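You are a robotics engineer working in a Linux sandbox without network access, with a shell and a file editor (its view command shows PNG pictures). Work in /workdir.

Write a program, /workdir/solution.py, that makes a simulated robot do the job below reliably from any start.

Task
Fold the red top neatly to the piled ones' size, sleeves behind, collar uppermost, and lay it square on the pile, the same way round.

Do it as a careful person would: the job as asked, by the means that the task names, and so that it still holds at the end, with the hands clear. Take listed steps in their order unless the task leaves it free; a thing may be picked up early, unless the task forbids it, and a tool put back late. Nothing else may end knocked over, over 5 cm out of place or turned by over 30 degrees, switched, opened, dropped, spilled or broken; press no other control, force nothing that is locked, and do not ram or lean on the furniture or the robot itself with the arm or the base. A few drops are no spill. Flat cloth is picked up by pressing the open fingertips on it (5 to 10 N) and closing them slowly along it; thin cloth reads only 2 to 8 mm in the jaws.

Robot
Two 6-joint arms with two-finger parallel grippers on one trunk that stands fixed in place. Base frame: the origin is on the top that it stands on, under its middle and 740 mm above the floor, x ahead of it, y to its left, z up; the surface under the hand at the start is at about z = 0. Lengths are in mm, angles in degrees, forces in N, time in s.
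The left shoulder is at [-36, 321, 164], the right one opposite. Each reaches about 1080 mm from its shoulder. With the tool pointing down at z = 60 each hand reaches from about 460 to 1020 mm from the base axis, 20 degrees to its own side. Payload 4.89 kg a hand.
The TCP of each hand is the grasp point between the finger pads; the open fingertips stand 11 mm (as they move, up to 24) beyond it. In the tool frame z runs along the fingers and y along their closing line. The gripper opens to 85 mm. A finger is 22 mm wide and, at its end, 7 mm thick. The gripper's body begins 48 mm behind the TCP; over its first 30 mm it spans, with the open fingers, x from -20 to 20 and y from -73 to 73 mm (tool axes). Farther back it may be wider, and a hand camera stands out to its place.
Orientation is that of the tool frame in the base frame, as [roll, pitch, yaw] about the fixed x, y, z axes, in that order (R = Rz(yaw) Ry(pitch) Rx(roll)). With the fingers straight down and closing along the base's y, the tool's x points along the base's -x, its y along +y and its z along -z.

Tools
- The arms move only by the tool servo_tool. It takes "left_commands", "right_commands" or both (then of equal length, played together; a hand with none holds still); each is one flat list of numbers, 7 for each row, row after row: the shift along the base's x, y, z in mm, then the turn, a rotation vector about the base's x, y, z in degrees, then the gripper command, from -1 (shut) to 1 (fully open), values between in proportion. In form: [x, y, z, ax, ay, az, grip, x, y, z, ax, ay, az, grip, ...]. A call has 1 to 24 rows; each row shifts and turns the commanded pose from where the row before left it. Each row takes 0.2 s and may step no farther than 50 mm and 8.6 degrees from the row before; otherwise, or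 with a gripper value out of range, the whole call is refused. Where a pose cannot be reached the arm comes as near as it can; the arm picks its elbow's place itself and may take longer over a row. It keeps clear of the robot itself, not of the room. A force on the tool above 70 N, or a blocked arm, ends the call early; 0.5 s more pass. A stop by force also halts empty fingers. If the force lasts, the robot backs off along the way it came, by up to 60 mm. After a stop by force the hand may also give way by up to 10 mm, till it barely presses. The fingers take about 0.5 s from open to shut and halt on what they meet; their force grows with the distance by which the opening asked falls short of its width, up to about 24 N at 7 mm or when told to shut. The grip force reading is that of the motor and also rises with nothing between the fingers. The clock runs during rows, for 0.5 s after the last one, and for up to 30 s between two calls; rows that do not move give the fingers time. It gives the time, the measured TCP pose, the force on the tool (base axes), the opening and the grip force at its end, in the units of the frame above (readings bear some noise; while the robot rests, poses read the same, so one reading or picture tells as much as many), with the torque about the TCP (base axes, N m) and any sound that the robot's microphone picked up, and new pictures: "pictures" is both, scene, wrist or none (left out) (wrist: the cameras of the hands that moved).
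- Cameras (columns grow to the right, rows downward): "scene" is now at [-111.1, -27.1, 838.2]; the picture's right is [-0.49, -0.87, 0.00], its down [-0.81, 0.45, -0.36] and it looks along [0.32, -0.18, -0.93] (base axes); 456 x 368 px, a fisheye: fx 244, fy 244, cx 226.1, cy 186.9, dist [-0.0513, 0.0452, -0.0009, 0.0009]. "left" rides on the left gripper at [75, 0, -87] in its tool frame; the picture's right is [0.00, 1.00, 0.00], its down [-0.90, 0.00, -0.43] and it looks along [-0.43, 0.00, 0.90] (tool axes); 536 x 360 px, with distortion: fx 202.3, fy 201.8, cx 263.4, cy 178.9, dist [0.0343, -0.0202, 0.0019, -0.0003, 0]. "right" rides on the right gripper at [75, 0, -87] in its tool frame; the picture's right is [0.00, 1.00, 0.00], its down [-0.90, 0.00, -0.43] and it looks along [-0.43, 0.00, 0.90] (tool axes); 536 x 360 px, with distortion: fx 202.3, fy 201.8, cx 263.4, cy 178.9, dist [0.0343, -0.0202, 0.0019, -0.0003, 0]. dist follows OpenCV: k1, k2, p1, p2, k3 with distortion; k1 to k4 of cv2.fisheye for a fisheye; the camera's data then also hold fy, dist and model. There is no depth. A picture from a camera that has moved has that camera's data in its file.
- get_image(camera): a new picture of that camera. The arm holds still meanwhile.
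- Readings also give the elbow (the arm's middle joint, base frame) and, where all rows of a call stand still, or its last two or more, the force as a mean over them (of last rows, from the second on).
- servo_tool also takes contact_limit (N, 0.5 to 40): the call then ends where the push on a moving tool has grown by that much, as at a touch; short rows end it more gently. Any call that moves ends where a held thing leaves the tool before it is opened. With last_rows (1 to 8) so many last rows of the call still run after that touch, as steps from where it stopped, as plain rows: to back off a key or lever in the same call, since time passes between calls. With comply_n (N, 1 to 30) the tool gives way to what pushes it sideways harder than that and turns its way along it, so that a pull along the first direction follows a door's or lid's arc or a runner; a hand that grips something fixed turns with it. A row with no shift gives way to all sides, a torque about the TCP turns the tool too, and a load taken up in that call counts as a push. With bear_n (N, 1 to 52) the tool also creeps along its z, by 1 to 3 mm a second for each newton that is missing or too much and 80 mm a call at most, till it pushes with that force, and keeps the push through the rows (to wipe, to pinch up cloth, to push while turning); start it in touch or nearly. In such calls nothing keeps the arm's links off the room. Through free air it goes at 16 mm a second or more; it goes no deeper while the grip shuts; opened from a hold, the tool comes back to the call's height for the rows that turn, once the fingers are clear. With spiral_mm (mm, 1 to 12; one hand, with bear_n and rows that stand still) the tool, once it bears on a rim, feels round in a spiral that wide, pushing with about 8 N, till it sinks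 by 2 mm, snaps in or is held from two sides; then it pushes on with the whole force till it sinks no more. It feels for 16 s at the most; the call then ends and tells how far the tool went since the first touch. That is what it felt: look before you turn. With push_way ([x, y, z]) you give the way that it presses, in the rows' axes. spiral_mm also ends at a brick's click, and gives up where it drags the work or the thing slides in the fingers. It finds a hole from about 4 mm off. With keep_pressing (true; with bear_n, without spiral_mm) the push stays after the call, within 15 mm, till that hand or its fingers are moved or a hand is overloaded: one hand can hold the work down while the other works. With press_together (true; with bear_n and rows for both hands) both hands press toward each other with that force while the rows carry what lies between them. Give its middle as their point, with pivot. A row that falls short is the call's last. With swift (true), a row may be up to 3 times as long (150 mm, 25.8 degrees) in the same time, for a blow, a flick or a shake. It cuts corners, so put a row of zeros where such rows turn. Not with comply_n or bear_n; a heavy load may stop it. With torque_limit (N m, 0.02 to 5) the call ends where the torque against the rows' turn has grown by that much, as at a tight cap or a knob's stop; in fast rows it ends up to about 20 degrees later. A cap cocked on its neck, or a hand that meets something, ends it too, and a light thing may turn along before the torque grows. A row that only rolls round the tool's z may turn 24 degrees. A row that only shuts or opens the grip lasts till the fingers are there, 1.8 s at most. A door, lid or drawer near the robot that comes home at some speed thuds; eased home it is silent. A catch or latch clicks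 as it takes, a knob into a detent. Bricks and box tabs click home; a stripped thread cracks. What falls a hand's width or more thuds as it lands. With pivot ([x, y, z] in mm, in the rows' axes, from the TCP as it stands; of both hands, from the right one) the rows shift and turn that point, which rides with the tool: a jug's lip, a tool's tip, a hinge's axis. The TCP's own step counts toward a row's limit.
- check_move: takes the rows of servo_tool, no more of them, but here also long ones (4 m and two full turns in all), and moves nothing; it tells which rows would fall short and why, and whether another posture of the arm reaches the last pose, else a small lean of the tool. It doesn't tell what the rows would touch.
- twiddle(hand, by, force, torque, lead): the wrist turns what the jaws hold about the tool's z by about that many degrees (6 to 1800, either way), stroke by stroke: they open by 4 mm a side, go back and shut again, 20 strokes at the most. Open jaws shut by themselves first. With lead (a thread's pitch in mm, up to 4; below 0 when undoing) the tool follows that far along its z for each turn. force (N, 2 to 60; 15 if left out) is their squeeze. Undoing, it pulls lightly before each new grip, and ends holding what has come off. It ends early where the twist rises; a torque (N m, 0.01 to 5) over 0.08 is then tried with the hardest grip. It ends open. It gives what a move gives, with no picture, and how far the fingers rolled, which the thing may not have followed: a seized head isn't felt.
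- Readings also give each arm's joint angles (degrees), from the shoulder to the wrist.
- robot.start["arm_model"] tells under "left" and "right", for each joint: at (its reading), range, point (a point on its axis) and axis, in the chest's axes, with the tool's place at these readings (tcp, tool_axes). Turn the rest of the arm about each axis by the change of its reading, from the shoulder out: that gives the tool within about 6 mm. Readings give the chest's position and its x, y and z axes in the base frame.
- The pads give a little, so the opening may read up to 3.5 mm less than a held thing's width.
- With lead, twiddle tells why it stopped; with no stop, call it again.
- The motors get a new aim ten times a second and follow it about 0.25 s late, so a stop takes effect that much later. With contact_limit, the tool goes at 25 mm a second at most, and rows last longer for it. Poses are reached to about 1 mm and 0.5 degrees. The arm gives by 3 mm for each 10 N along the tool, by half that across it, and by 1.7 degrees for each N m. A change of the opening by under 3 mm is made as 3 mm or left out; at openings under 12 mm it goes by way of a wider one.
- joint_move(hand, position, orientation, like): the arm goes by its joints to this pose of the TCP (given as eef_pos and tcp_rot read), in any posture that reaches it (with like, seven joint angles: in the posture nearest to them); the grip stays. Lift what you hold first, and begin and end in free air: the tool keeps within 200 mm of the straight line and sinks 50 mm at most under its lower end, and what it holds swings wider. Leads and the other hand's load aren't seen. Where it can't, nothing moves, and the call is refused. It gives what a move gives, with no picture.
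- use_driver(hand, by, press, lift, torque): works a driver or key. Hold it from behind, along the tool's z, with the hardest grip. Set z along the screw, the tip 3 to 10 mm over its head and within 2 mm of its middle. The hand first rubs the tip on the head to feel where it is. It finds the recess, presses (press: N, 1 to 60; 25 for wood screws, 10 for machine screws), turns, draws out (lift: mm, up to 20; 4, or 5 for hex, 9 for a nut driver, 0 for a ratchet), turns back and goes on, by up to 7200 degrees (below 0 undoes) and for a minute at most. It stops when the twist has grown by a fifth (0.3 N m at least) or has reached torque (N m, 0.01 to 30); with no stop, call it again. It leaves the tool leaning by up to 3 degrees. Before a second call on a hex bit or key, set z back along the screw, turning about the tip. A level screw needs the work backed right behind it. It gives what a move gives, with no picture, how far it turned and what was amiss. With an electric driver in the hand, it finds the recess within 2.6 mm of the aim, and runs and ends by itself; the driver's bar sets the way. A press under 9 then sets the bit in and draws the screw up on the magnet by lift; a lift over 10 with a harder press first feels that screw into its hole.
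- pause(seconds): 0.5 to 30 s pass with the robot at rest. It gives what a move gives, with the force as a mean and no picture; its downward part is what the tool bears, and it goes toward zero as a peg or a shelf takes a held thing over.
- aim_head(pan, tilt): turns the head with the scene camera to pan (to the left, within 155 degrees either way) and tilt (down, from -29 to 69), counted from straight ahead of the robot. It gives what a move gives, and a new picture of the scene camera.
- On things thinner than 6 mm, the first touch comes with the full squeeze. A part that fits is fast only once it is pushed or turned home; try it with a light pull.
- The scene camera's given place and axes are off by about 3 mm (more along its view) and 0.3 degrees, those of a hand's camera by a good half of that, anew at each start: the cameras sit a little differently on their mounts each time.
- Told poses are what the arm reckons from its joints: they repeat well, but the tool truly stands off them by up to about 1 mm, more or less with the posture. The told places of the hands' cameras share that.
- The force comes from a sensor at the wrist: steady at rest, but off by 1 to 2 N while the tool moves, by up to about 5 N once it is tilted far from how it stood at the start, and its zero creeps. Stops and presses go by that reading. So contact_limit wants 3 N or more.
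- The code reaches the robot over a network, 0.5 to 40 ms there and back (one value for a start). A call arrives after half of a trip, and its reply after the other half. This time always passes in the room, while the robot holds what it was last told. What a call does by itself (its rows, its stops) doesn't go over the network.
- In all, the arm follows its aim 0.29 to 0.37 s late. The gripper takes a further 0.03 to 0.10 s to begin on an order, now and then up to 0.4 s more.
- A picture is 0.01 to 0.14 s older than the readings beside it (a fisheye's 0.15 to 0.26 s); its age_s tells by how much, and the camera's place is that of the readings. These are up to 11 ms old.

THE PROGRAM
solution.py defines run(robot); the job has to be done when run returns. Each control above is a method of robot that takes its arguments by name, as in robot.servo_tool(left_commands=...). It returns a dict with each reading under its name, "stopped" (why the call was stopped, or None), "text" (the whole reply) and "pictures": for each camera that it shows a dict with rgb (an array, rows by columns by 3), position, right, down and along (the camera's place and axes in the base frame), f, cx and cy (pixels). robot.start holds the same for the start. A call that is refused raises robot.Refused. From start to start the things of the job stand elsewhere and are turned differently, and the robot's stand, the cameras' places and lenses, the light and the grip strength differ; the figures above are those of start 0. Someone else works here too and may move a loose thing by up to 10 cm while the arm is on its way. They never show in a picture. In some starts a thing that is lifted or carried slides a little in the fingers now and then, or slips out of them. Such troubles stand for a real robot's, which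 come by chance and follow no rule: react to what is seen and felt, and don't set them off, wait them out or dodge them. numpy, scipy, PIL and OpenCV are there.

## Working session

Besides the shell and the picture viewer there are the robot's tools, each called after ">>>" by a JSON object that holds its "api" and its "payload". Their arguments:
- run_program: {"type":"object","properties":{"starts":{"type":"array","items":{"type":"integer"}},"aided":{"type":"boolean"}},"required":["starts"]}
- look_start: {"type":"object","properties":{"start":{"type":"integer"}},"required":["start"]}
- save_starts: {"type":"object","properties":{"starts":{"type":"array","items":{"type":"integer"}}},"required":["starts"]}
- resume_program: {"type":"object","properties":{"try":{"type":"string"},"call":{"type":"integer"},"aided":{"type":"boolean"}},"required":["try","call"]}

Start 0 reads:
time_s: 0.0
left_eef_pos: [381.7, -76.5, 356.1]
left_tcp_rot: [179.9, -0.1, 179.9]
left_wrist_force: [0.0, 0.0, 0.0]
left_ft_torque: [0.0, 0.0, 0.0]
left_width: 85.3
left_grip_force: 0.0
left_joint angles: [44.0, 11.5, 0.0, 75.8, 87.2, 90.1, 43.9]
left_elbow: [116.9, 356.0, 580.1]
right_eef_pos: [488.8, -617.6, 312.9]
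right_tcp_rot: [-179.9, 0.1, 180.0]
right_wrist_force: [0.0, 0.0, 0.0]
right_ft_torque: [0.0, 0.0, 0.0]
right_width: 85.3
right_grip_force: 0.1
right_joint angles: [-41.2, -5.1, 0.0, 99.9, 94.9, 90.0, -41.2]
right_elbow: [35.9, -390.1, 587.0]
chest position: [0.0, -0.0, 163.8]
chest axes: [[1.0, -0.0004, 0.0], [0.0004, 1.0, 0.0], [0.0, 0.0, 1.0]]
head pan, tilt: [-29.0, 68.8]
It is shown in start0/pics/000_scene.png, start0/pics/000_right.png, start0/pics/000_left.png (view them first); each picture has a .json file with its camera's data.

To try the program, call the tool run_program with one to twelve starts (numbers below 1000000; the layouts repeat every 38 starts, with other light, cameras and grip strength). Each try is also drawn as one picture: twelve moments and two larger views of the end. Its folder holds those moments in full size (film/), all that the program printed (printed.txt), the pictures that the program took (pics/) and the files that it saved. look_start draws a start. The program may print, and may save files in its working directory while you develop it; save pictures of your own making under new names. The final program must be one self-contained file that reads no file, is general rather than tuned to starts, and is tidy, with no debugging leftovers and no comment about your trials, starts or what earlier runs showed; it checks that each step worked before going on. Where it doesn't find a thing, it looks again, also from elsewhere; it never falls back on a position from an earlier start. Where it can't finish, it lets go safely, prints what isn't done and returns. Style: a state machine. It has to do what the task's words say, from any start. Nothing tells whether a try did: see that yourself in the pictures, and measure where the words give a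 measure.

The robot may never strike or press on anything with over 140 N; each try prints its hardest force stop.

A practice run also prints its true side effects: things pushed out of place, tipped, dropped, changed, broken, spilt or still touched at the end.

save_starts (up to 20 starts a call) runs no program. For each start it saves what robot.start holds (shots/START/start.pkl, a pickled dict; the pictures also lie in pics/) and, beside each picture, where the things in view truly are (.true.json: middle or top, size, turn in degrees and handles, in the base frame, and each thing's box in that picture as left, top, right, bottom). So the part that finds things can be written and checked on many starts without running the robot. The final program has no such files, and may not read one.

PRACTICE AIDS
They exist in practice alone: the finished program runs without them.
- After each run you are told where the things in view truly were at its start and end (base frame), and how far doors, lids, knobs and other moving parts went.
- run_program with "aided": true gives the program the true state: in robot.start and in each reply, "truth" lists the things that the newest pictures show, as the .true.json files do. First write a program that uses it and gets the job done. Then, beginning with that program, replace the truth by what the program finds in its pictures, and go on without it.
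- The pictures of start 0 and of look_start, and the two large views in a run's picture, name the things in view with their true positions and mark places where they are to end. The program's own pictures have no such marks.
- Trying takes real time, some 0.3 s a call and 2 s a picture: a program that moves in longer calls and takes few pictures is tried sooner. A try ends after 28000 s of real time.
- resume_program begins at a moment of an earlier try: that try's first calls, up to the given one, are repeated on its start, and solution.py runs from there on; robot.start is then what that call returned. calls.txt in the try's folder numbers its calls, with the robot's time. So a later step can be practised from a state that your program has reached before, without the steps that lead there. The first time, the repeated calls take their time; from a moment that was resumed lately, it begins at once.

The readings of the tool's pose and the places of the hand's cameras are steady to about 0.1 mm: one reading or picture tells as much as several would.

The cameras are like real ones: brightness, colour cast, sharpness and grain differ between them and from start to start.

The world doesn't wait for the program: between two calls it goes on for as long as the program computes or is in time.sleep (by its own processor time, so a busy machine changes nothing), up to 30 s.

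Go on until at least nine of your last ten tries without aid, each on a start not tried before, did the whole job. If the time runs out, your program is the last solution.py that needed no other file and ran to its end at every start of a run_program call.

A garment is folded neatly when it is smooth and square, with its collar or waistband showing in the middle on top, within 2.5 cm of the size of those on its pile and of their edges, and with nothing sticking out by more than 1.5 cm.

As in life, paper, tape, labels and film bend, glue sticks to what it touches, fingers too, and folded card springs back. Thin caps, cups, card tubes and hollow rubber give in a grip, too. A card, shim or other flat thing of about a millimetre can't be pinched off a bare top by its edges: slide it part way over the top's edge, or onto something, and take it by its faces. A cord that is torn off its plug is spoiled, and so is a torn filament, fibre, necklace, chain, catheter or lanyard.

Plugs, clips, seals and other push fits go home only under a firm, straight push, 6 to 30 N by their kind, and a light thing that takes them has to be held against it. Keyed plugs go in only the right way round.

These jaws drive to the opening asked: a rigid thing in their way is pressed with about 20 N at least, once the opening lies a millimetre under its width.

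```bash
cd /workdir && ls -laR . | head -50 && cat start0/pics/*.json; nproc; python3 -c "import cv2, scipy, numpy; print(cv2.__version__, scipy.__version__, numpy.__version__)"; pip list 2>/dev/null
```

```text
.:
total 16
drwxr-xr-x  4 agent agent 4096 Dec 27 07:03 .
drwxr-xr-x 22 root  root  4096 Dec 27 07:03 ..
drwxr-xr-x  2 agent agent 4096 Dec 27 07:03 pics
drwxr-xr-x  3 agent agent 4096 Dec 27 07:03 start0

./pics:
total 8
drwxr-xr-x 2 agent agent 4096 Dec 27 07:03 .
drwxr-xr-x 4 agent agent 4096 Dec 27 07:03 ..

./start0:
total 12
drwxr-xr-x 3 agent agent 4096 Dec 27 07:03 .
drwxr-xr-x 4 agent agent 4096 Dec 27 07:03 ..
drwxr-xr-x 2 agent agent 4096 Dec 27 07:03 pics

./start0/pics:
total 804
drwxr-xr-x 2 agent agent   4096 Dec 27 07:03 .
drwxr-xr-x 3 agent agent   4096 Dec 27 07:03 ..
-rw-r--r-- 1 agent agent    271 Jan  1  1970 000_left.json
-rw-r--r-- 1 agent agent 263627 Jan  1  1970 000_left.png
-rw-r--r-- 1 agent agent    272 Jan  1  1970 000_right.json
-rw-r--r-- 1 agent agent 293688 Jan  1  1970 000_right.png
-rw-r--r-- 1 agent agent    273 Jan  1  1970 000_scene.json
-rw-r--r-- 1 agent agent 238710 Jan  1  1970 000_scene.png
{"position": [306.9, -76.4, 443.4], "right": [0.0014, 1.0, 0.0029], "down": [0.9036, -0.0025, 0.4286], "along": [0.4286, 0.0019, -0.9036], "f": 202.3, "cx": 263.4, "cy": 178.9, "fy": 201.8, "dist": [0.0343, -0.0202, 0.0019, -0.0003, 0], "model": "radial", "age_s": 0.023}{"position": [413.5, -617.0, 400.5], "right": [-0.0004, 1.0, -0.0007], "down": [0.9024, 0.0006, 0.431], "along": [0.431, -0.0004, -0.9024], "f": 202.3, "cx": 263.4, "cy": 178.9, "fy": 201.8, "dist": [0.0343, -0.0202, 0.0019, -0.0003, 0], "model": "radial", "age_s": 0.023}{"position": [-111.1, -27.1, 838.2], "right": [-0.4853, -0.8744, 0.0], "down": [-0.8149, 0.4523,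 -0.3624], "along": [0.3168, -0.1758, -0.932], "f": 244.0, "cx": 226.1, "cy": 186.9, "fy": 244.0, "dist": [-0.0513, 0.0452, -0.0009, 0.0009], "model": "fisheye", "age_s": 0.216}2
4.12.0 1.16.1 2.3.5
```

View /workdir/start0/pics/000_scene.png

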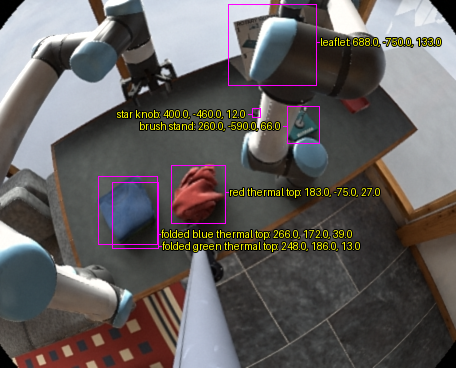

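View /workdir/start0/pics/000_right.png

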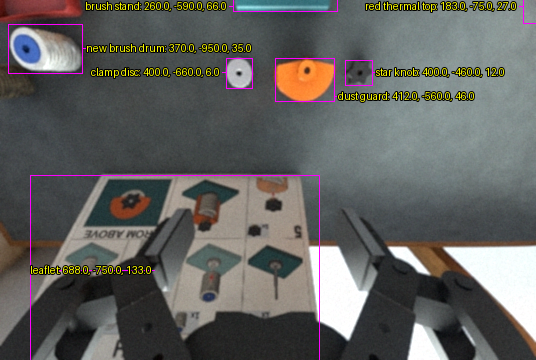

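View /workdir/start0/pics/000_left.png

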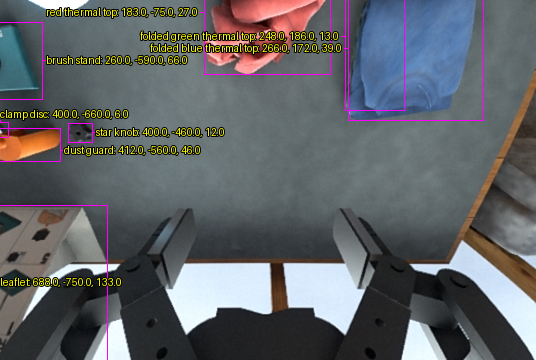

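>>> {"api": "save_starts", "payload": {"starts": [0,1,2,3,4,5,6,7,8,9,10,11,12,13,14,15,16,17,18,19]}}

```text
shots/0: start.pkl, pics/000_scene.true.json, pics/000_right.true.json, pics/000_left.true.json
shots/1: start.pkl, pics/000_scene.true.json, pics/000_right.true.json, pics/000_left.true.json
shots/2: start.pkl, pics/000_scene.true.json, pics/000_right.true.json, pics/000_left.true.json
shots/3: start.pkl, pics/000_scene.true.json, pics/000_right.true.json, pics/000_left.true.json
shots/4: start.pkl, pics/000_scene.true.json, pics/000_right.true.json, pics/000_left.true.json
shots/5: start.pkl, pics/000_scene.true.json, pics/000_right.true.json, pics/000_left.true.json
shots/6: start.pkl, pics/000_scene.true.json, pics/000_right.true.json, pics/000_left.true.json
shots/7: start.pkl, pics/000_scene.true.json, pics/000_right.true.json, pics/000_left.true.json
shots/8: start.pkl, pics/000_scene.true.json, pics/000_right.true.json, pics/000_left.true.json
shots/9: start.pkl, pics/000_scene.true.json, pics/000_right.true.json, pics/000_left.true.json
shots/10: start.pkl, pics/000_scene.true.json, pics/000_right.true.json, pics/000_left.true.json
shots/11: start.pkl, pics/000_scene.true.json, pics/000_right.true.json, pics/000_left.true.json
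shots/12: start.pkl, pics/000_scene.true.json, pics/000_right.true.json, pics/000_left.true.json
shots/13: start.pkl, pics/000_scene.true.json, pics/000_right.true.json, pics/000_left.true.json
shots/14: start.pkl, pics/000_scene.true.json, pics/000_right.true.json, pics/000_left.true.json
shots/15: start.pkl, pics/000_scene.true.json, pics/000_right.true.json, pics/000_left.true.json
shots/16: start.pkl, pics/000_scene.true.json, pics/000_right.true.json, pics/000_left.true.json
shots/17: start.pkl, pics/000_scene.true.json, pics/000_right.true.json, pics/000_left.true.json
shots/18: start.pkl, pics/000_scene.true.json, pics/000_right.true.json, pics/000_left.true.json
shots/19: start.pkl, pics/000_scene.true.json, pics/000_right.true.json, pics/000_left.true.json
```

>>> {"api": "look_start", "payload": {"start": 1}}

```text
time_s: 0.0
left_eef_pos: [570.1, 178.2, 274.4]
left_tcp_rot: [-180.0, -0.1, -180.0]
left_wrist_force: [0.0, 0.0, 0.0]
left_ft_torque: [0.0, 0.0, 0.0]
left_width: 85.2
left_grip_force: 0.1
left_joint angles: [11.6, 8.5, 0.0, 91.5, 99.9, 89.9, 11.6]
left_elbow: [119.9, 401.1, 584.1]
right_eef_pos: [562.8, -341.2, 339.5]
right_tcp_rot: [179.9, 0.1, -180.0]
right_wrist_force: [0.0, 0.0, 0.0]
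right_ft_torque: [0.0, 0.0, 0.0]
right_width: 85.2
right_grip_force: 0.2
right_joint angles: [-6.4, -0.1, 0.0, 91.2, 91.2, 89.9, -6.4]
right_elbow: [59.9, -413.1, 589.0]
chest position: [-0.1, -0.3, 163.8]
chest axes: [[1.0, -0.0002, 0.0], [0.0002, 1.0, 0.0], [0.0, 0.0, 1.0]]
head pan, tilt: [-20.4, 58.6]
pictures: runs/002_start1/pics/000_scene.png, runs/002_start1/pics/000_right.png, runs/002_start1/pics/000_left.png
```

>>> {"api": "save_starts", "payload": {"starts": [20,21,22,23,24,25,26,27,28,29,30,31,32,33,34,35,36,37]}}

```text
shots/20: start.pkl, pics/000_scene.true.json, pics/000_right.true.json, pics/000_left.true.json
shots/21: start.pkl, pics/000_scene.true.json, pics/000_right.true.json, pics/000_left.true.json
shots/22: start.pkl, pics/000_scene.true.json, pics/000_right.true.json, pics/000_left.true.json
shots/23: start.pkl, pics/000_scene.true.json, pics/000_right.true.json, pics/000_left.true.json
shots/24: start.pkl, pics/000_scene.true.json, pics/000_right.true.json, pics/000_left.true.json
shots/25: start.pkl, pics/000_scene.true.json, pics/000_right.true.json, pics/000_left.true.json
shots/26: start.pkl, pics/000_scene.true.json, pics/000_right.true.json, pics/000_left.true.json
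shots/27: start.pkl, pics/000_scene.true.json, pics/000_right.true.json, pics/000_left.true.json
shots/28: start.pkl, pics/000_scene.true.json, pics/000_right.true.json, pics/000_left.true.json
shots/29: start.pkl, pics/000_scene.true.json, pics/000_right.true.json, pics/000_left.true.json
shots/30: start.pkl, pics/000_scene.true.json, pics/000_right.true.json, pics/000_left.true.json
shots/31: start.pkl, pics/000_scene.true.json, pics/000_right.true.json, pics/000_left.true.json
shots/32: start.pkl, pics/000_scene.true.json, pics/000_right.true.json, pics/000_left.true.json
shots/33: start.pkl, pics/000_scene.true.json, pics/000_right.true.json, pics/000_left.true.json
shots/34: start.pkl, pics/000_scene.true.json, pics/000_right.true.json, pics/000_left.true.json
shots/35: start.pkl, pics/000_scene.true.json, pics/000_right.true.json, pics/000_left.true.json
shots/36: start.pkl, pics/000_scene.true.json, pics/000_right.true.json, pics/000_left.true.json
shots/37: start.pkl, pics/000_scene.true.json, pics/000_right.true.json, pics/000_left.true.json
```

```bash
cd /workdir; cat shots/0/pics/000_scene.true.json; echo; python3 -c "
import pickle
d=pickle.load(open('shots/0/start.pkl','rb'))
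for k,v in d.items():
    if k=='pictures':
        for c,p in v.items(): print(c,{a:(b.shape if hasattr(b,'shape') and a=='rgb' else b) for a,b in p.items()})
    else: print(k,v)
"; pip list 2>/dev/null; python3 --version; which gcc g++ cc clang; free -g; python3 -c "help('modules')" 2>/dev/null | tail -80
```

```text
{"time_s": 0.0, "things": [{"name": "red thermal top", "centre": [183.0, -75.0, 27.0], "corners": [[268.0, -180.0, 3.0], [271.0, -51.0, 1.0], [126.0, 9.0, 9.0], [130.0, -159.0, 13.0]], "top_z": 76.0, "own_corners": [[136.0, 9.0, 2.0], [264.0, -181.0, 4.0], [191.0, -127.0, 1.0], [167.0, -67.0, 1.0]], "lies_open": 0.16, "neck": [272.0, -85.0, 2.0], "box": [171, 165, 225, 223]}, {"name": "dust guard", "centre": [412.0, -560.0, 46.0], "size": [78.0, 54.0, 92.0], "yaw": -90.0, "tilt": 0, "foot_top_z": [0.0, 92.0]}, {"name": "clamp disc", "centre": [400.0, -660.0, 6.0], "size": [44.0, 44.0, 12.0], "yaw": -90.0, "tilt": 0, "foot_top_z": [0.0, 12.0]}, {"name": "leaflet", "centre": [688.0, -750.0, 133.0], "size": [420.0, 193.0, 265.0], "yaw": -90.0, "tilt": 0, "foot_top_z": [0.0, 265.0], "box": [228, 4, 316, 85]}, {"name": "star knob", "centre": [400.0, -460.0, 12.0], "size": [42.0, 36.0, 23.0], "yaw": -90.0, "tilt": 0, "foot_top_z": [0.0, 23.0], "box": [252, 108, 260, 117]}, {"name": "brush stand", "centre": [260.0, -590.0, 66.0], "size": [140.0, 110.0, 132.0], "yaw": -90.0, "tilt": 0, "foot_top_z": [0.0, 132.0], "box": [287, 106, 319, 143]}, {"name": "folded blue thermal top", "centre": [266.0, 172.0, 39.0], "size": [203.0, 204.0, 26.0], "yaw": -80.0, "tilt": 0, "foot_top_z": [26.0, 52.0], "box": [98, 176, 157, 244]}, {"name": "folded green thermal top", "centre": [248.0, 186.0, 13.0], "size": [203.0, 204.0, 26.0], "yaw": -83.0, "tilt": 0, "foot_top_z": [-2.0,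 28.0], "box": [112, 182, 158, 248]}, {"name": "new brush drum", "centre": [370.0, -950.0, 35.0], "size": [54.0, 53.0, 70.0], "yaw": -90.0, "tilt": 0, "foot_top_z": [0.0, 70.0]}]}
stopped None
text time_s: 0.0
left_eef_pos: [381.7, -76.5, 356.1]
left_tcp_rot: [179.9, -0.1, 179.9]
left_wrist_force: [0.0, 0.0, 0.0]
left_ft_torque: [0.0, 0.0, 0.0]
left_width: 85.3
left_grip_force: 0.0
left_joint angles: [44.0, 11.5, 0.0, 75.8, 87.2, 90.1, 43.9]
left_elbow: [116.9, 356.0, 580.1]
right_eef_pos: [488.8, -617.6, 312.9]
right_tcp_rot: [-179.9, 0.1, 180.0]
right_wrist_force: [0.0, 0.0, 0.0]
right_ft_torque: [0.0, 0.0, 0.0]
right_width: 85.3
right_grip_force: 0.1
right_joint angles: [-41.2, -5.1, 0.0, 99.9, 94.9, 90.0, -41.2]
right_elbow: [35.9, -390.1, 587.0]
chest position: [0.0, -0.0, 163.8]
chest axes: [[1.0, -0.0004, 0.0], [0.0004, 1.0, 0.0], [0.0, 0.0, 1.0]]
head pan, tilt: [-29.0, 68.8]
time_s 0.0
left_eef_pos [381.7, -76.5, 356.1]
left_tcp_rot [179.9, -0.1, 179.9]
left_wrist_force [0.0, 0.0, 0.0]
left_ft_torque [0.0, 0.0, 0.0]
left_width 85.3
left_grip_force 0.0
left_joint angles [44.0, 11.5, 0.0, 75.8, 87.2, 90.1, 43.9]
left_elbow [116.9, 356.0, 580.1]
right_eef_pos [488.8, -617.6, 312.9]
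right_tcp_rot [-179.9, 0.1, 180.0]
right_wrist_force [0.0, 0.0, 0.0]
right_ft_torque [0.0, 0.0, 0.0]
right_width 85.3
right_grip_force 0.1
right_joint angles [-41.2, -5.1, 0.0, 99.9, 94.9, 90.0, -41.2]
right_elbow [35.9, -390.1, 587.0]
chest position [0.0, -0.0, 163.8]
chest axes [[1.0, -0.0004, 0.0], [0.0004, 1.0, 0.0], [0.0, 0.0, 1.0]]
head pan, tilt [-29.0, 68.8]
scene {'position': array([-111.1,  -27.1,  838.2]), 'right': array([-0.4853, -0.8744,  0.    ]), 'down': array([-0.8149,  0.4523, -0.3624]), 'along': array([ 0.3168, -0.1758, -0.932 ]), 'f': 244.0, 'cx': 226.1, 'cy': 186.9, 'fy': 244.0, 'dist': array([-0.0513,  0.0452, -0.0009,  0.0009]), 'model': 'fisheye', 'age_s': 0.216, 'rgb': (368, 456, 3)}
right {'position': array([ 413.5, -617. ,  400.5]), 'right': array([-4.e-04,  1.e+00, -7.e-04]), 'down': array([9.024e-01, 6.000e-04, 4.310e-01]), 'along': array([ 4.310e-01, -4.000e-04, -9.024e-01]), 'f': 202.3, 'cx': 263.4, 'cy': 178.9, 'fy': 201.8, 'dist': array([ 0.0343, -0.0202,  0.0019, -0.0003,  0.    ]), 'model': 'radial', 'age_s': 0.023, 'rgb': (360, 536, 3)}
left {'position': array([306.9, -76.4, 443.4]), 'right': array([0.0014, 1.    , 0.0029]), 'down': array([ 0.9036, -0.0025,  0.4286]), 'along': array([ 0.4286,  0.0019, -0.9036]), 'f': 202.3, 'cx': 263.4, 'cy': 178.9, 'fy': 201.8, 'dist': array([ 0.0343, -0.0202,  0.0019, -0.0003,  0.    ]), 'model': 'radial', 'age_s': 0.023, 'rgb': (360, 536, 3)}
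arm_model {'left': {'at': [43.97, 11.55, 0.0, 75.82, 87.24, 90.05, 43.87], 'range': [[-170.0, 170.0], [-95.0, 112.0], [0.0, 0.0], [2.0, 164.0], [-66.0, 273.0], [-170.0, 170.0], [-175.0, 175.0]], 'point': [[60.0, 420.0, 0.0], [-35.8, 320.7, 0.0], [-35.8, 320.7, 0.0], [116.4, 355.9, 416.4], [398.2, 84.0, 434.4], [310.0, -7.4, 434.4], [381.9, -76.6, 334.2]], 'axis': [[0.0, 0.0, -1.0], [0.6943, 0.7197, 0.0], [0.0, 0.0, 0.0], [0.6943, 0.7197, 0.0], [-0.6943, -0.7197, 0.0], [0.7197, -0.6943, -0.0024], [0.0011, -0.0023, 1.0]], 'slides': [False, False, False, False, False, False, False], 'tcp': [381.7, -76.3, 192.1], 'tool_axes': [[-1.0, 0.0018, 0.0011], [0.0018, 1.0, 0.0023], [-0.0011, 0.0023, -1.0]]}, 'right': {'at': [-41.18, -5.14, 0.0, 99.89, 94.85, 89.98, -41.17], 'range': [[-170.0, 170.0], [-95.0, 112.0], [0.0, 0.0], [2.0, 164.0], [-66.0, 273.0], [-170.0, 170.0], [-175.0, 175.0]], 'point': [[60.0, -420.0, 0.0], [150.9, -316.1, 0.0], [150.9, -316.1, 0.0], [35.9, -389.6, 423.3], [330.0, -646.9, 390.9], [413.6, -551.3, 390.9], [489.0, -617.2, 291.1]], 'axis': [[0.0, 0.0, 1.0], [0.6584, 0.7527, 0.0], [0.0, 0.0, 0.0], [0.6584, 0.7527, 0.0], [-0.6584, -0.7527, 0.0], [-0.7527, 0.6584, -0.0019], [0.0017, -0.001, -1.0]], 'slides': [False, False, False, False, False, False, False], 'tcp': [489.3, -617.3, 149.1], 'tool_axes': [[-1.0, 0.0002, -0.0017], [0.0002, 1.0, -0.001], [0.0017, -0.001, -1.0]]}}
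Python 3.13.15
               total        used        free      shared  buff/cache   available
Mem:               3           0           3           0           0           3
Swap:              0           0           0
__future__          _string             fileinput           resource
__hello__           _strptime           fnmatch             rlcompleter
__phello__          _struct             fractions           robot_link
_abc                _suggestions        fsspec              runpy
_aix_support        _symtable           ftplib              sched
_android_support    _sysconfig          functools           scipy
_apple_support      _sysconfigdata__linux_x86_64-linux-gnu gc                  secrets
_ast                _testbuffer         genericpath         select
_asyncio            _testcapi           getopt              selectors
_bisect             _testclinic         getpass             shelve
_blake2             _testclinic_limited gettext             shlex
_bz2                _testexternalinspection glfw                shutil
_codecs             _testimportmultiple glob                signal
_codecs_cn          _testinternalcapi   graphlib            site
_codecs_hk          _testlimitedcapi    grp                 smtplib
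_codecs_iso2022     _testmultiphase     gzip                socket
_codecs_jp          _testsinglephase    hashlib             socketserver
_codecs_kr          _thread             heapq               sqlite3
_codecs_tw          _threading_local    hmac                sre_compile
_collections        _tokenize           html                sre_constants
_collections_abc    _tracemalloc        http                sre_parse
_colorize           _typing             idlelib             ssl
_compat_pickle      _uuid               imaplib             stat
_compression        _warnings           importlib           statistics
_contextvars        _weakref            importlib_resources string
_csv                _weakrefset         inspect             stringprep
_ctypes             _xxtestfuzz         io                  struct
_ctypes_test        _zoneinfo           ipaddress           subprocess
_curses             abc                 itertools           symtable
_curses_panel       absl                json                sys
_datetime           antigravity         keyword             sysconfig
_dbm                argparse            linecache           syslog
_decimal            array               locale              tabnanny
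_elementtree        ast                 logging             tarfile
_functools          asyncio             lzma                tempfile
_gdbm               atexit              mailbox             termios
_hashlib            base64              marshal             test
_heapq              bdb                 math                textwrap
_imp                binascii            mimetypes           this
_interpchannels     bisect              mmap                threading
_interpqueues       builtins            modulefinder        time
_interpreters       bz2                 mujoco              timeit
_io                 cProfile            multiprocessing     tkinter
_ios_support        calendar            netrc               token
_json               cmath               ntpath              tokenize
_locale             cmd                 nturl2path          tomllib
_lsprof             code                numbers             trace
_lzma               codecs              numpy               traceback
_markupbase         codeop              opcode              tracemalloc
_md5                collections         operator            tty
_multibytecodec     colorsys            optparse            turtle
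_multiprocessing    compileall          os                  turtledemo
_opcode             concurrent          pathlib             types
_opcode_metadata    configparser        pdb                 typing
_operator           contextlib          pickle              typing_extensions
_osx_support        contextvars         pickletools         unicodedata
_pickle             copy                pkgutil             unittest
_posixshmem         copyreg             platform            urllib
_posixsubprocess    csv                 plistlib            uuid
_py_abc             ctypes              poplib              venv
_pydatetime         curses              posix               warnings
_pydecimal          cv2                 posixpath           wave
_pyio               dataclasses         pprint              weakref
_pylong             datetime            profile             webbrowser
_pyrepl             dbm                 pstats              wsgiref
_queue              decimal             pty                 xml
_random             difflib             pwd                 xmlrpc
_sha1               dis                 py_compile          xxlimited
_sha2               doctest             pyclbr              xxlimited_35
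_sha3               email               pydoc               xxsubtype
_signal             encodings           pydoc_data          zipapp
_sitebuiltins       ensurepip           pyexpat             zipfile
_socket             enum                queue               zipimport
_sqlite3            errno               quopri              zipp
_sre                etils               random              zlib
_ssl                faulthandler        re                  zoneinfo

Enter any module name to get more help.  Or, type "modules spam" to search
for modules whose name or summary contain the string "spam".
which: no gcc in (/usr/local/sbin:/usr/local/bin:/usr/sbin:/usr/bin:/sbin:/bin)
which: no g++ in (/usr/local/sbin:/usr/local/bin:/usr/sbin:/usr/bin:/sbin:/bin)
which: no cc in (/usr/local/sbin:/usr/local/bin:/usr/sbin:/usr/bin:/sbin:/bin)
which: no clang in (/usr/local/sbin:/usr/local/bin:/usr/sbin:/usr/bin:/sbin:/bin)
```

```bash
cd /workdir && mkdir -p dev && cat > dev/mont.py <<'EOF'
import pickle, numpy as np, cv2, json
for b in range(0,38,12):
    ims=[]
    for s in range(b,min(b+12,38)):
        d=pickle.load(open(f'shots/{s}/start.pkl','rb'))
        im=d['pictures']['scene']['rgb'][:,:,::-1].copy()
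        im=cv2.resize(im,(456,368))
        cv2.putText(im,str(s),(5,25),0,0.8,(0,255,255),2)
        ims.append(im)
    while len(ims)<12: ims.append(np.zeros_like(ims[0]))
    cv2.imwrite(f'dev/m{b}.png',np.vstack([np.hstack(ims[i:i+4]) for i in range(0,12,4)]))
for s in range(38):
    t=json.load(open(f'shots/{s}/pics/000_scene.true.json'))['things']
    d=pickle.load(open(f'shots/{s}/start.pkl','rb'))
    print(s, d['pictures']['scene']['position'], d['left_eef_pos'], d['right_eef_pos'])
    for x in t:
        if 'red' in x['name'] and 'corners' in x: print('   ',x['name'],x['centre'],x['top_z'],x['lies_open'])
        elif 'folded' in x['name']: print('   ',x['name'],x['centre'],x['size'],x['yaw'],x['foot_top_z'])
    print('      others:',[(x['name'],[int(v) for v in x.get('centre',x.get('top',[]))[:2]]) for x in t if 'folded' not in x['name'] and 'corners' not in x])
EOF
python3 dev/mont.py
```

```text
0 [-111.1  -27.1  838.2] [381.7, -76.5, 356.1] [488.8, -617.6, 312.9]
    red thermal top [183.0, -75.0, 27.0] 76.0 0.16
    folded blue thermal top [266.0, 172.0, 39.0] [203.0, 204.0, 26.0] -80.0 [26.0, 52.0]
    folded green thermal top [248.0, 186.0, 13.0] [203.0, 204.0, 26.0] -83.0 [-2.0, 28.0]
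      others: [('dust guard', [412, -560]), ('clamp disc', [400, -660]), ('leaflet', [688, -750]), ('star knob', [400, -460]), ('brush stand', [260, -590]), ('new brush drum', [370, -950])]
1 [-96.  -23.7 849.3] [570.1, 178.2, 274.4] [562.8, -341.2, 339.5]
    red thermal top [305.0, -30.0, 27.0] 76.0 0.16
    folded blue thermal top [568.0, -310.0, 39.0] [203.0, 204.0, 26.0] 118.0 [26.0, 52.0]
    folded green thermal top [574.0, -319.0, 13.0] [203.0, 204.0, 26.0] 115.0 [-2.0, 28.0]
      others: []
2 [-1.026e+02  3.000e-01  8.393e+02] [539.1, 273.8, 302.8] [541.7, -146.3, 320.1]
    red thermal top [295.0, 11.0, 27.0] 76.0 0.16
    folded blue thermal top [490.0, -193.0, 39.0] [203.0, 204.0, 26.0] 113.0 [26.0, 52.0]
    folded green thermal top [495.0, -203.0, 13.0] [203.0, 204.0, 26.0] 110.0 [-2.0, 28.0]
      others: []
3 [-104.3   -4.6  838.2] [556.3, 257.5, 295.1] [517.0, -217.6, 339.5]
    red thermal top [220.0, -11.0, 27.0] 76.0 0.16
    folded blue thermal top [461.0, -234.0, 39.0] [203.0, 204.0, 26.0] 108.0 [26.0, 52.0]
    folded green thermal top [464.0, -245.0, 13.0] [203.0, 204.0, 26.0] 106.0 [-2.0, 28.0]
      others: []
4 [-159.5   55.9  838.1] [389.6, 589.1, 292.8] [474.3, 6.9, 290.0]
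    red thermal top [2.0, 181.0, 27.0] 76.0 0.16
    folded blue thermal top [287.0, -84.0, 39.0] [203.0, 204.0, 26.0] 114.0 [26.0, 52.0]
    folded green thermal top [293.0, -94.0, 13.0] [203.0, 204.0, 26.0] 112.0 [-2.0, 28.0]
      others: []
5 [-79.2   3.7 866.2] [538.5, 261.5, 327.3] [527.3, -191.2, 317.4]
    red thermal top [305.0, 56.0, 27.0] 76.0 0.16
    folded blue thermal top [564.0, -253.0, 39.0] [203.0, 204.0, 26.0] 168.0 [26.0, 52.0]
    folded green thermal top [583.0, -251.0, 13.0] [203.0, 204.0, 26.0] 166.0 [-2.0, 28.0]
      others: []
6 [-103.9   30.9  845. ] [538.2, 158.3, 350.9] [563.9, -307.8, 306.4]
    red thermal top [261.0, -74.0, 27.0] 76.0 0.16
    folded blue thermal top [511.0, -262.0, 39.0] [203.0, 204.0, 26.0] 156.0 [26.0, 52.0]
    folded green thermal top [536.0, -258.0, 13.0] [203.0, 204.0, 26.0] 153.0 [-2.0, 28.0]
      others: []
7 [-104.1   20.6  841. ] [574.1, 354.4, 273.3] [510.0, -234.6, 271.7]
    red thermal top [258.0, -61.0, 27.0] 76.0 0.16
    folded blue thermal top [531.0, -181.0, 39.0] [203.0, 204.0, 26.0] 151.0 [26.0, 52.0]
    folded green thermal top [556.0, -178.0, 13.0] [203.0, 204.0, 26.0] 148.0 [-2.0, 28.0]
      others: []
8 [-104.7    8.5  838.1] [593.8, 159.9, 332.2] [537.9, -268.8, 328.8]
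    red thermal top [323.0, -18.0, 27.0] 76.0 0.16
    folded blue thermal top [535.0, -323.0, 39.0] [203.0, 204.0, 26.0] 116.0 [26.0, 52.0]
    folded green thermal top [541.0, -332.0, 13.0] [203.0, 204.0, 26.0] 113.0 [-2.0, 28.0]
      others: []
9 [-115.3  -33.5  838.1] [501.6, 250.3, 346.8] [539.2, -155.8, 312.9]
    red thermal top [256.0, 2.0, 27.0] 76.0 0.16
    folded blue thermal top [547.0, -185.0, 39.0] [203.0, 204.0, 26.0] 133.0 [26.0, 52.0]
    folded green thermal top [560.0, -190.0, 13.0] [203.0, 204.0, 26.0] 130.0 [-2.0, 28.0]
      others: []
10 [-104.2    3.7  838.2] [544.8, 133.5, 290.3] [517.8, -449.2, 310.4]
    red thermal top [299.0, -50.0, 27.0] 76.0 0.16
    folded blue thermal top [569.0, -301.0, 39.0] [203.0, 204.0, 26.0] 160.0 [26.0, 52.0]
    folded green thermal top [593.0, -297.0, 13.0] [203.0, 204.0, 26.0] 158.0 [-2.0, 28.0]
      others: []
11 [-118.2   37.2  838.2] [500.4, 252.6, 312.5] [525.5, -198.7, 306.8]
    red thermal top [258.0, 39.0, 27.0] 76.0 0.16
    folded blue thermal top [565.0, -275.0, 39.0] [203.0, 204.0, 26.0] 132.0 [26.0, 52.0]
    folded green thermal top [577.0, -281.0, 13.0] [203.0, 204.0, 26.0] 130.0 [-2.0, 28.0]
      others: []
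12 [-100.8  -26.5  845.8] [674.5, 285.8, 279.4] [629.8, -237.0, 283.8]
    red thermal top [243.0, 74.0, 27.0] 76.0 0.16
    folded blue thermal top [509.0, -202.0, 39.0] [203.0, 204.0, 26.0] 121.0 [26.0, 52.0]
    folded green thermal top [516.0, -211.0, 13.0] [203.0, 204.0, 26.0] 119.0 [-2.0, 28.0]
      others: []
13 [-104.1    1.5  838.2] [642.5, 286.5, 290.5] [604.4, -206.6, 287.2]
    red thermal top [254.0, 35.0, 27.0] 76.0 0.16
    folded blue thermal top [527.0, -185.0, 39.0] [203.0, 204.0, 26.0] 125.0 [26.0, 52.0]
    folded green thermal top [536.0, -193.0, 13.0] [203.0, 204.0, 26.0] 123.0 [-2.0, 28.0]
      others: []
14 [-115.5   33.8  838.2] [532.3, 177.8, 363.3] [591.6, -336.0, 356.3]
    red thermal top [182.0, -59.0, 27.0] 76.0 0.16
    folded blue thermal top [433.0, -285.0, 39.0] [203.0, 204.0, 26.0] 138.0 [26.0, 52.0]
    folded green thermal top [452.0, -285.0, 13.0] [203.0, 204.0, 26.0] 135.0 [-2.0, 28.0]
      others: []
15 [-98.4  43.5 857.9] [550.7, 106.2, 311.7] [498.4, -370.4, 337.6]
    red thermal top [214.0, 6.0, 27.0] 76.0 0.16
    folded blue thermal top [493.0, -295.0, 39.0] [203.0, 204.0, 26.0] 136.0 [26.0, 52.0]
    folded green thermal top [509.0, -298.0, 13.0] [203.0, 204.0, 26.0] 133.0 [-2.0, 28.0]
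      others: []
16 [-111.6   28.   838.2] [520.2, 209.8, 366.1] [523.7, -200.1, 306.6]
    red thermal top [289.0, 29.0, 27.0] 76.0 0.16
    folded blue thermal top [482.0, -193.0, 39.0] [203.0, 204.0, 26.0] 141.0 [26.0, 52.0]
    folded green thermal top [504.0, -191.0, 13.0] [203.0, 204.0, 26.0] 138.0 [-2.0, 28.0]
      others: []
17 [-119.1   38.2  838.2] [692.5, 343.8, 269.2] [539.6, -154.8, 350.9]
    red thermal top [295.0, 36.0, 27.0] 76.0 0.16
    folded blue thermal top [497.0, -258.0, 39.0] [203.0, 204.0, 26.0] 172.0 [26.0, 52.0]
    folded green thermal top [514.0, -257.0, 13.0] [203.0, 204.0, 26.0] 169.0 [-2.0, 28.0]
      others: []
18 [-82.3  -6.7 861.6] [570.6, 237.9, 318.1] [523.0, -202.9, 349.2]
    red thermal top [246.0, 35.0, 27.0] 76.0 0.16
    folded blue thermal top [549.0, -204.0, 39.0] [203.0, 204.0, 26.0] 168.0 [26.0, 52.0]
    folded green thermal top [569.0, -203.0, 13.0] [203.0, 204.0, 26.0] 166.0 [-2.0, 28.0]
      others: []
19 [-118.5  -37.4  838.2] [607.4, 158.5, 300.8] [509.9, -233.7, 347.4]
    red thermal top [319.0, -14.0, 27.0] 76.0 0.16
    folded blue thermal top [505.0, -232.0, 39.0] [203.0, 204.0, 26.0] 132.0 [26.0, 52.0]
    folded green thermal top [517.0, -237.0, 13.0] [203.0, 204.0, 26.0] 130.0 [-2.0, 28.0]
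      others: []
20 [-97.7   8.8 843.9] [627.7, 368.8, 283.5] [622.9, -285.9, 333.5]
    red thermal top [243.0, -54.0, 27.0] 76.0 0.16
    folded blue thermal top [563.0, -207.0, 39.0] [203.0, 204.0, 26.0] 109.0 [26.0, 52.0]
    folded green thermal top [567.0, -217.0, 13.0] [203.0, 204.0, 26.0] 106.0 [-2.0, 28.0]
      others: []
21 [-105.4  -12.1  838.1] [384.9, -54.1, 367.2] [438.5, -538.8, 301.1]
    red thermal top [193.0, -160.0, 27.0] 76.0 0.16
    folded blue thermal top [251.0, 195.0, 39.0] [203.0, 204.0, 26.0] -82.0 [26.0, 52.0]
      others: [('dust guard', [412, -560]), ('star knob', [400, -460]), ('clamp disc', [400, -660]), ('brush stand', [260, -590]), ('leaflet', [688, -750])]
22 [-121.5  -40.5  838.1] [593.6, 361.9, 262.2] [532.8, -175.7, 285.0]
    red thermal top [247.0, -18.0, 27.0] 76.0 0.16
    folded blue thermal top [446.0, -233.0, 39.0] [203.0, 204.0, 26.0] 135.0 [26.0, 52.0]
    folded green thermal top [462.0, -236.0, 13.0] [203.0, 204.0, 26.0] 133.0 [-2.0, 28.0]
      others: []
23 [-104.5    7.2  838.2] [554.5, 308.0, 275.2] [526.0, -193.4, 276.5]
    red thermal top [207.0, -18.0, 27.0] 76.0 0.16
    folded blue thermal top [515.0, -223.0, 39.0] [203.0, 204.0, 26.0] 119.0 [26.0, 52.0]
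    folded green thermal top [521.0, -232.0, 13.0] [203.0, 204.0, 26.0] 116.0 [-2.0, 28.0]
      others: []
24 [-80.7  22.3 869. ] [526.6, 194.2, 329.4] [512.8, -227.2, 298.9]
    red thermal top [360.0, -30.0, 27.0] 76.0 0.16
    folded blue thermal top [513.0, -307.0, 39.0] [203.0, 204.0, 26.0] 154.0 [26.0, 52.0]
    folded green thermal top [538.0, -303.0, 13.0] [203.0, 204.0, 26.0] 152.0 [-2.0, 28.0]
      others: []
25 [-105.1   10.9  838.1] [523.9, 200.3, 355.3] [499.5, -255.3, 319.5]
    red thermal top [262.0, -1.0, 27.0] 76.0 0.16
    folded blue thermal top [671.0, -253.0, 39.0] [203.0, 204.0, 26.0] 136.0 [26.0, 52.0]
    folded green thermal top [688.0, -256.0, 13.0] [203.0, 204.0, 26.0] 133.0 [-2.0, 28.0]
      others: []
26 [-117.2  -36.   838.2] [578.8, 300.3, 350.4] [543.2, -138.7, 319.5]
    red thermal top [297.0, 8.0, 27.0] 76.0 0.16
    folded blue thermal top [509.0, -155.0, 39.0] [203.0, 204.0, 26.0] 113.0 [26.0, 52.0]
    folded green thermal top [514.0, -165.0, 13.0] [203.0, 204.0, 26.0] 111.0 [-2.0, 28.0]
      others: []
27 [-88.9  24.1 857.4] [695.4, 343.7, 262.4] [598.3, -196.8, 259.7]
    red thermal top [217.0, -15.0, 27.0] 76.0 0.16
    folded blue thermal top [476.0, -212.0, 39.0] [203.0, 204.0, 26.0] 118.0 [26.0, 52.0]
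    folded green thermal top [482.0, -221.0, 13.0] [203.0, 204.0, 26.0] 116.0 [-2.0, 28.0]
      others: []
28 [-116.8   35.6  838.2] [572.2, 345.4, 314.7] [533.2, -174.8, 328.8]
    red thermal top [193.0, 11.0, 27.0] 76.0 0.16
    folded blue thermal top [443.0, -219.0, 39.0] [203.0, 204.0, 26.0] 153.0 [26.0, 52.0]
    folded green thermal top [468.0, -215.0, 13.0] [203.0, 204.0, 26.0] 151.0 [-2.0, 28.0]
      others: []
29 [-96.9   1.5 844.1] [541.1, 148.2, 264.5] [621.8, -404.1, 283.8]
    red thermal top [265.0, -121.0, 27.0] 76.0 0.16
    folded blue thermal top [488.0, -341.0, 39.0] [203.0, 204.0, 26.0] 135.0 [26.0, 52.0]
    folded green thermal top [503.0, -345.0, 13.0] [203.0, 204.0, 26.0] 132.0 [-2.0, 28.0]
      others: []
30 [-111.7  -28.   838.2] [602.8, 335.9, 318.2] [655.6, -223.3, 274.6]
    red thermal top [238.0, -39.0, 27.0] 76.0 0.16
    folded blue thermal top [460.0, -234.0, 39.0] [203.0, 204.0, 26.0] 120.0 [26.0, 52.0]
    folded green thermal top [468.0, -243.0, 13.0] [203.0, 204.0, 26.0] 118.0 [-2.0, 28.0]
      others: []
31 [-103.8  -12.4  839.5] [503.5, 320.5, 292.2] [539.3, -154.4, 360.0]
    red thermal top [222.0, -40.0, 27.0] 76.0 0.16
    folded blue thermal top [572.0, -242.0, 39.0] [203.0, 204.0, 26.0] 123.0 [26.0, 52.0]
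    folded green thermal top [580.0, -251.0, 13.0] [203.0, 204.0, 26.0] 120.0 [-2.0, 28.0]
      others: []
32 [-113.1   30.5  838.2] [545.1, 237.5, 278.0] [519.3, -212.2, 337.3]
    red thermal top [299.0, 19.0, 27.0] 76.0 0.16
    folded blue thermal top [530.0, -248.0, 39.0] [203.0, 204.0, 26.0] 161.0 [26.0, 52.0]
    folded green thermal top [553.0, -244.0, 13.0] [203.0, 204.0, 26.0] 158.0 [-2.0, 28.0]
      others: []
33 [-93.2  15.1 849.5] [467.9, 78.6, 362.8] [497.8, -358.3, 360.9]
    red thermal top [269.0, -44.0, 27.0] 76.0 0.16
    folded blue thermal top [540.0, -259.0, 39.0] [203.0, 204.0, 26.0] 131.0 [26.0, 52.0]
    folded green thermal top [551.0, -266.0, 13.0] [203.0, 204.0, 26.0] 128.0 [-2.0, 28.0]
      others: []
34 [-104.1    1.9  838.2] [600.4, 346.8, 361.7] [517.6, -215.8, 335.8]
    red thermal top [249.0, -27.0, 27.0] 76.0 0.16
    folded blue thermal top [539.0, -199.0, 39.0] [203.0, 204.0, 26.0] 105.0 [26.0, 52.0]
    folded green thermal top [541.0, -210.0, 13.0] [203.0, 204.0, 26.0] 102.0 [-2.0, 28.0]
      others: []
35 [-84.5 -21.5 862.3] [540.6, 149.0, 366.9] [511.8, -229.4, 361.0]
    red thermal top [269.0, -84.0, 27.0] 76.0 0.16
    folded blue thermal top [538.0, -246.0, 39.0] [203.0, 204.0, 26.0] 166.0 [26.0, 52.0]
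    folded green thermal top [559.0, -244.0, 13.0] [203.0, 204.0, 26.0] 163.0 [-2.0, 28.0]
      others: []
36 [-84.5   4.3 858.1] [642.5, 75.9, 270.4] [597.4, -381.4, 344.6]
    red thermal top [218.0, -89.0, 27.0] 76.0 0.16
    folded blue thermal top [491.0, -358.0, 39.0] [203.0, 204.0, 26.0] 162.0 [26.0, 52.0]
    folded green thermal top [514.0, -356.0, 13.0] [203.0, 204.0, 26.0] 160.0 [-2.0, 28.0]
      others: []
37 [-108.3  -21.3  838.2] [548.4, 119.5, 340.9] [545.9, -310.2, 286.2]
    red thermal top [283.0, -32.0, 27.0] 76.0 0.16
    folded blue thermal top [513.0, -289.0, 39.0] [203.0, 204.0, 26.0] 107.0 [26.0, 52.0]
    folded green thermal top [516.0, -299.0, 13.0] [203.0, 204.0, 26.0] 105.0 [-2.0, 28.0]
      others: []
```

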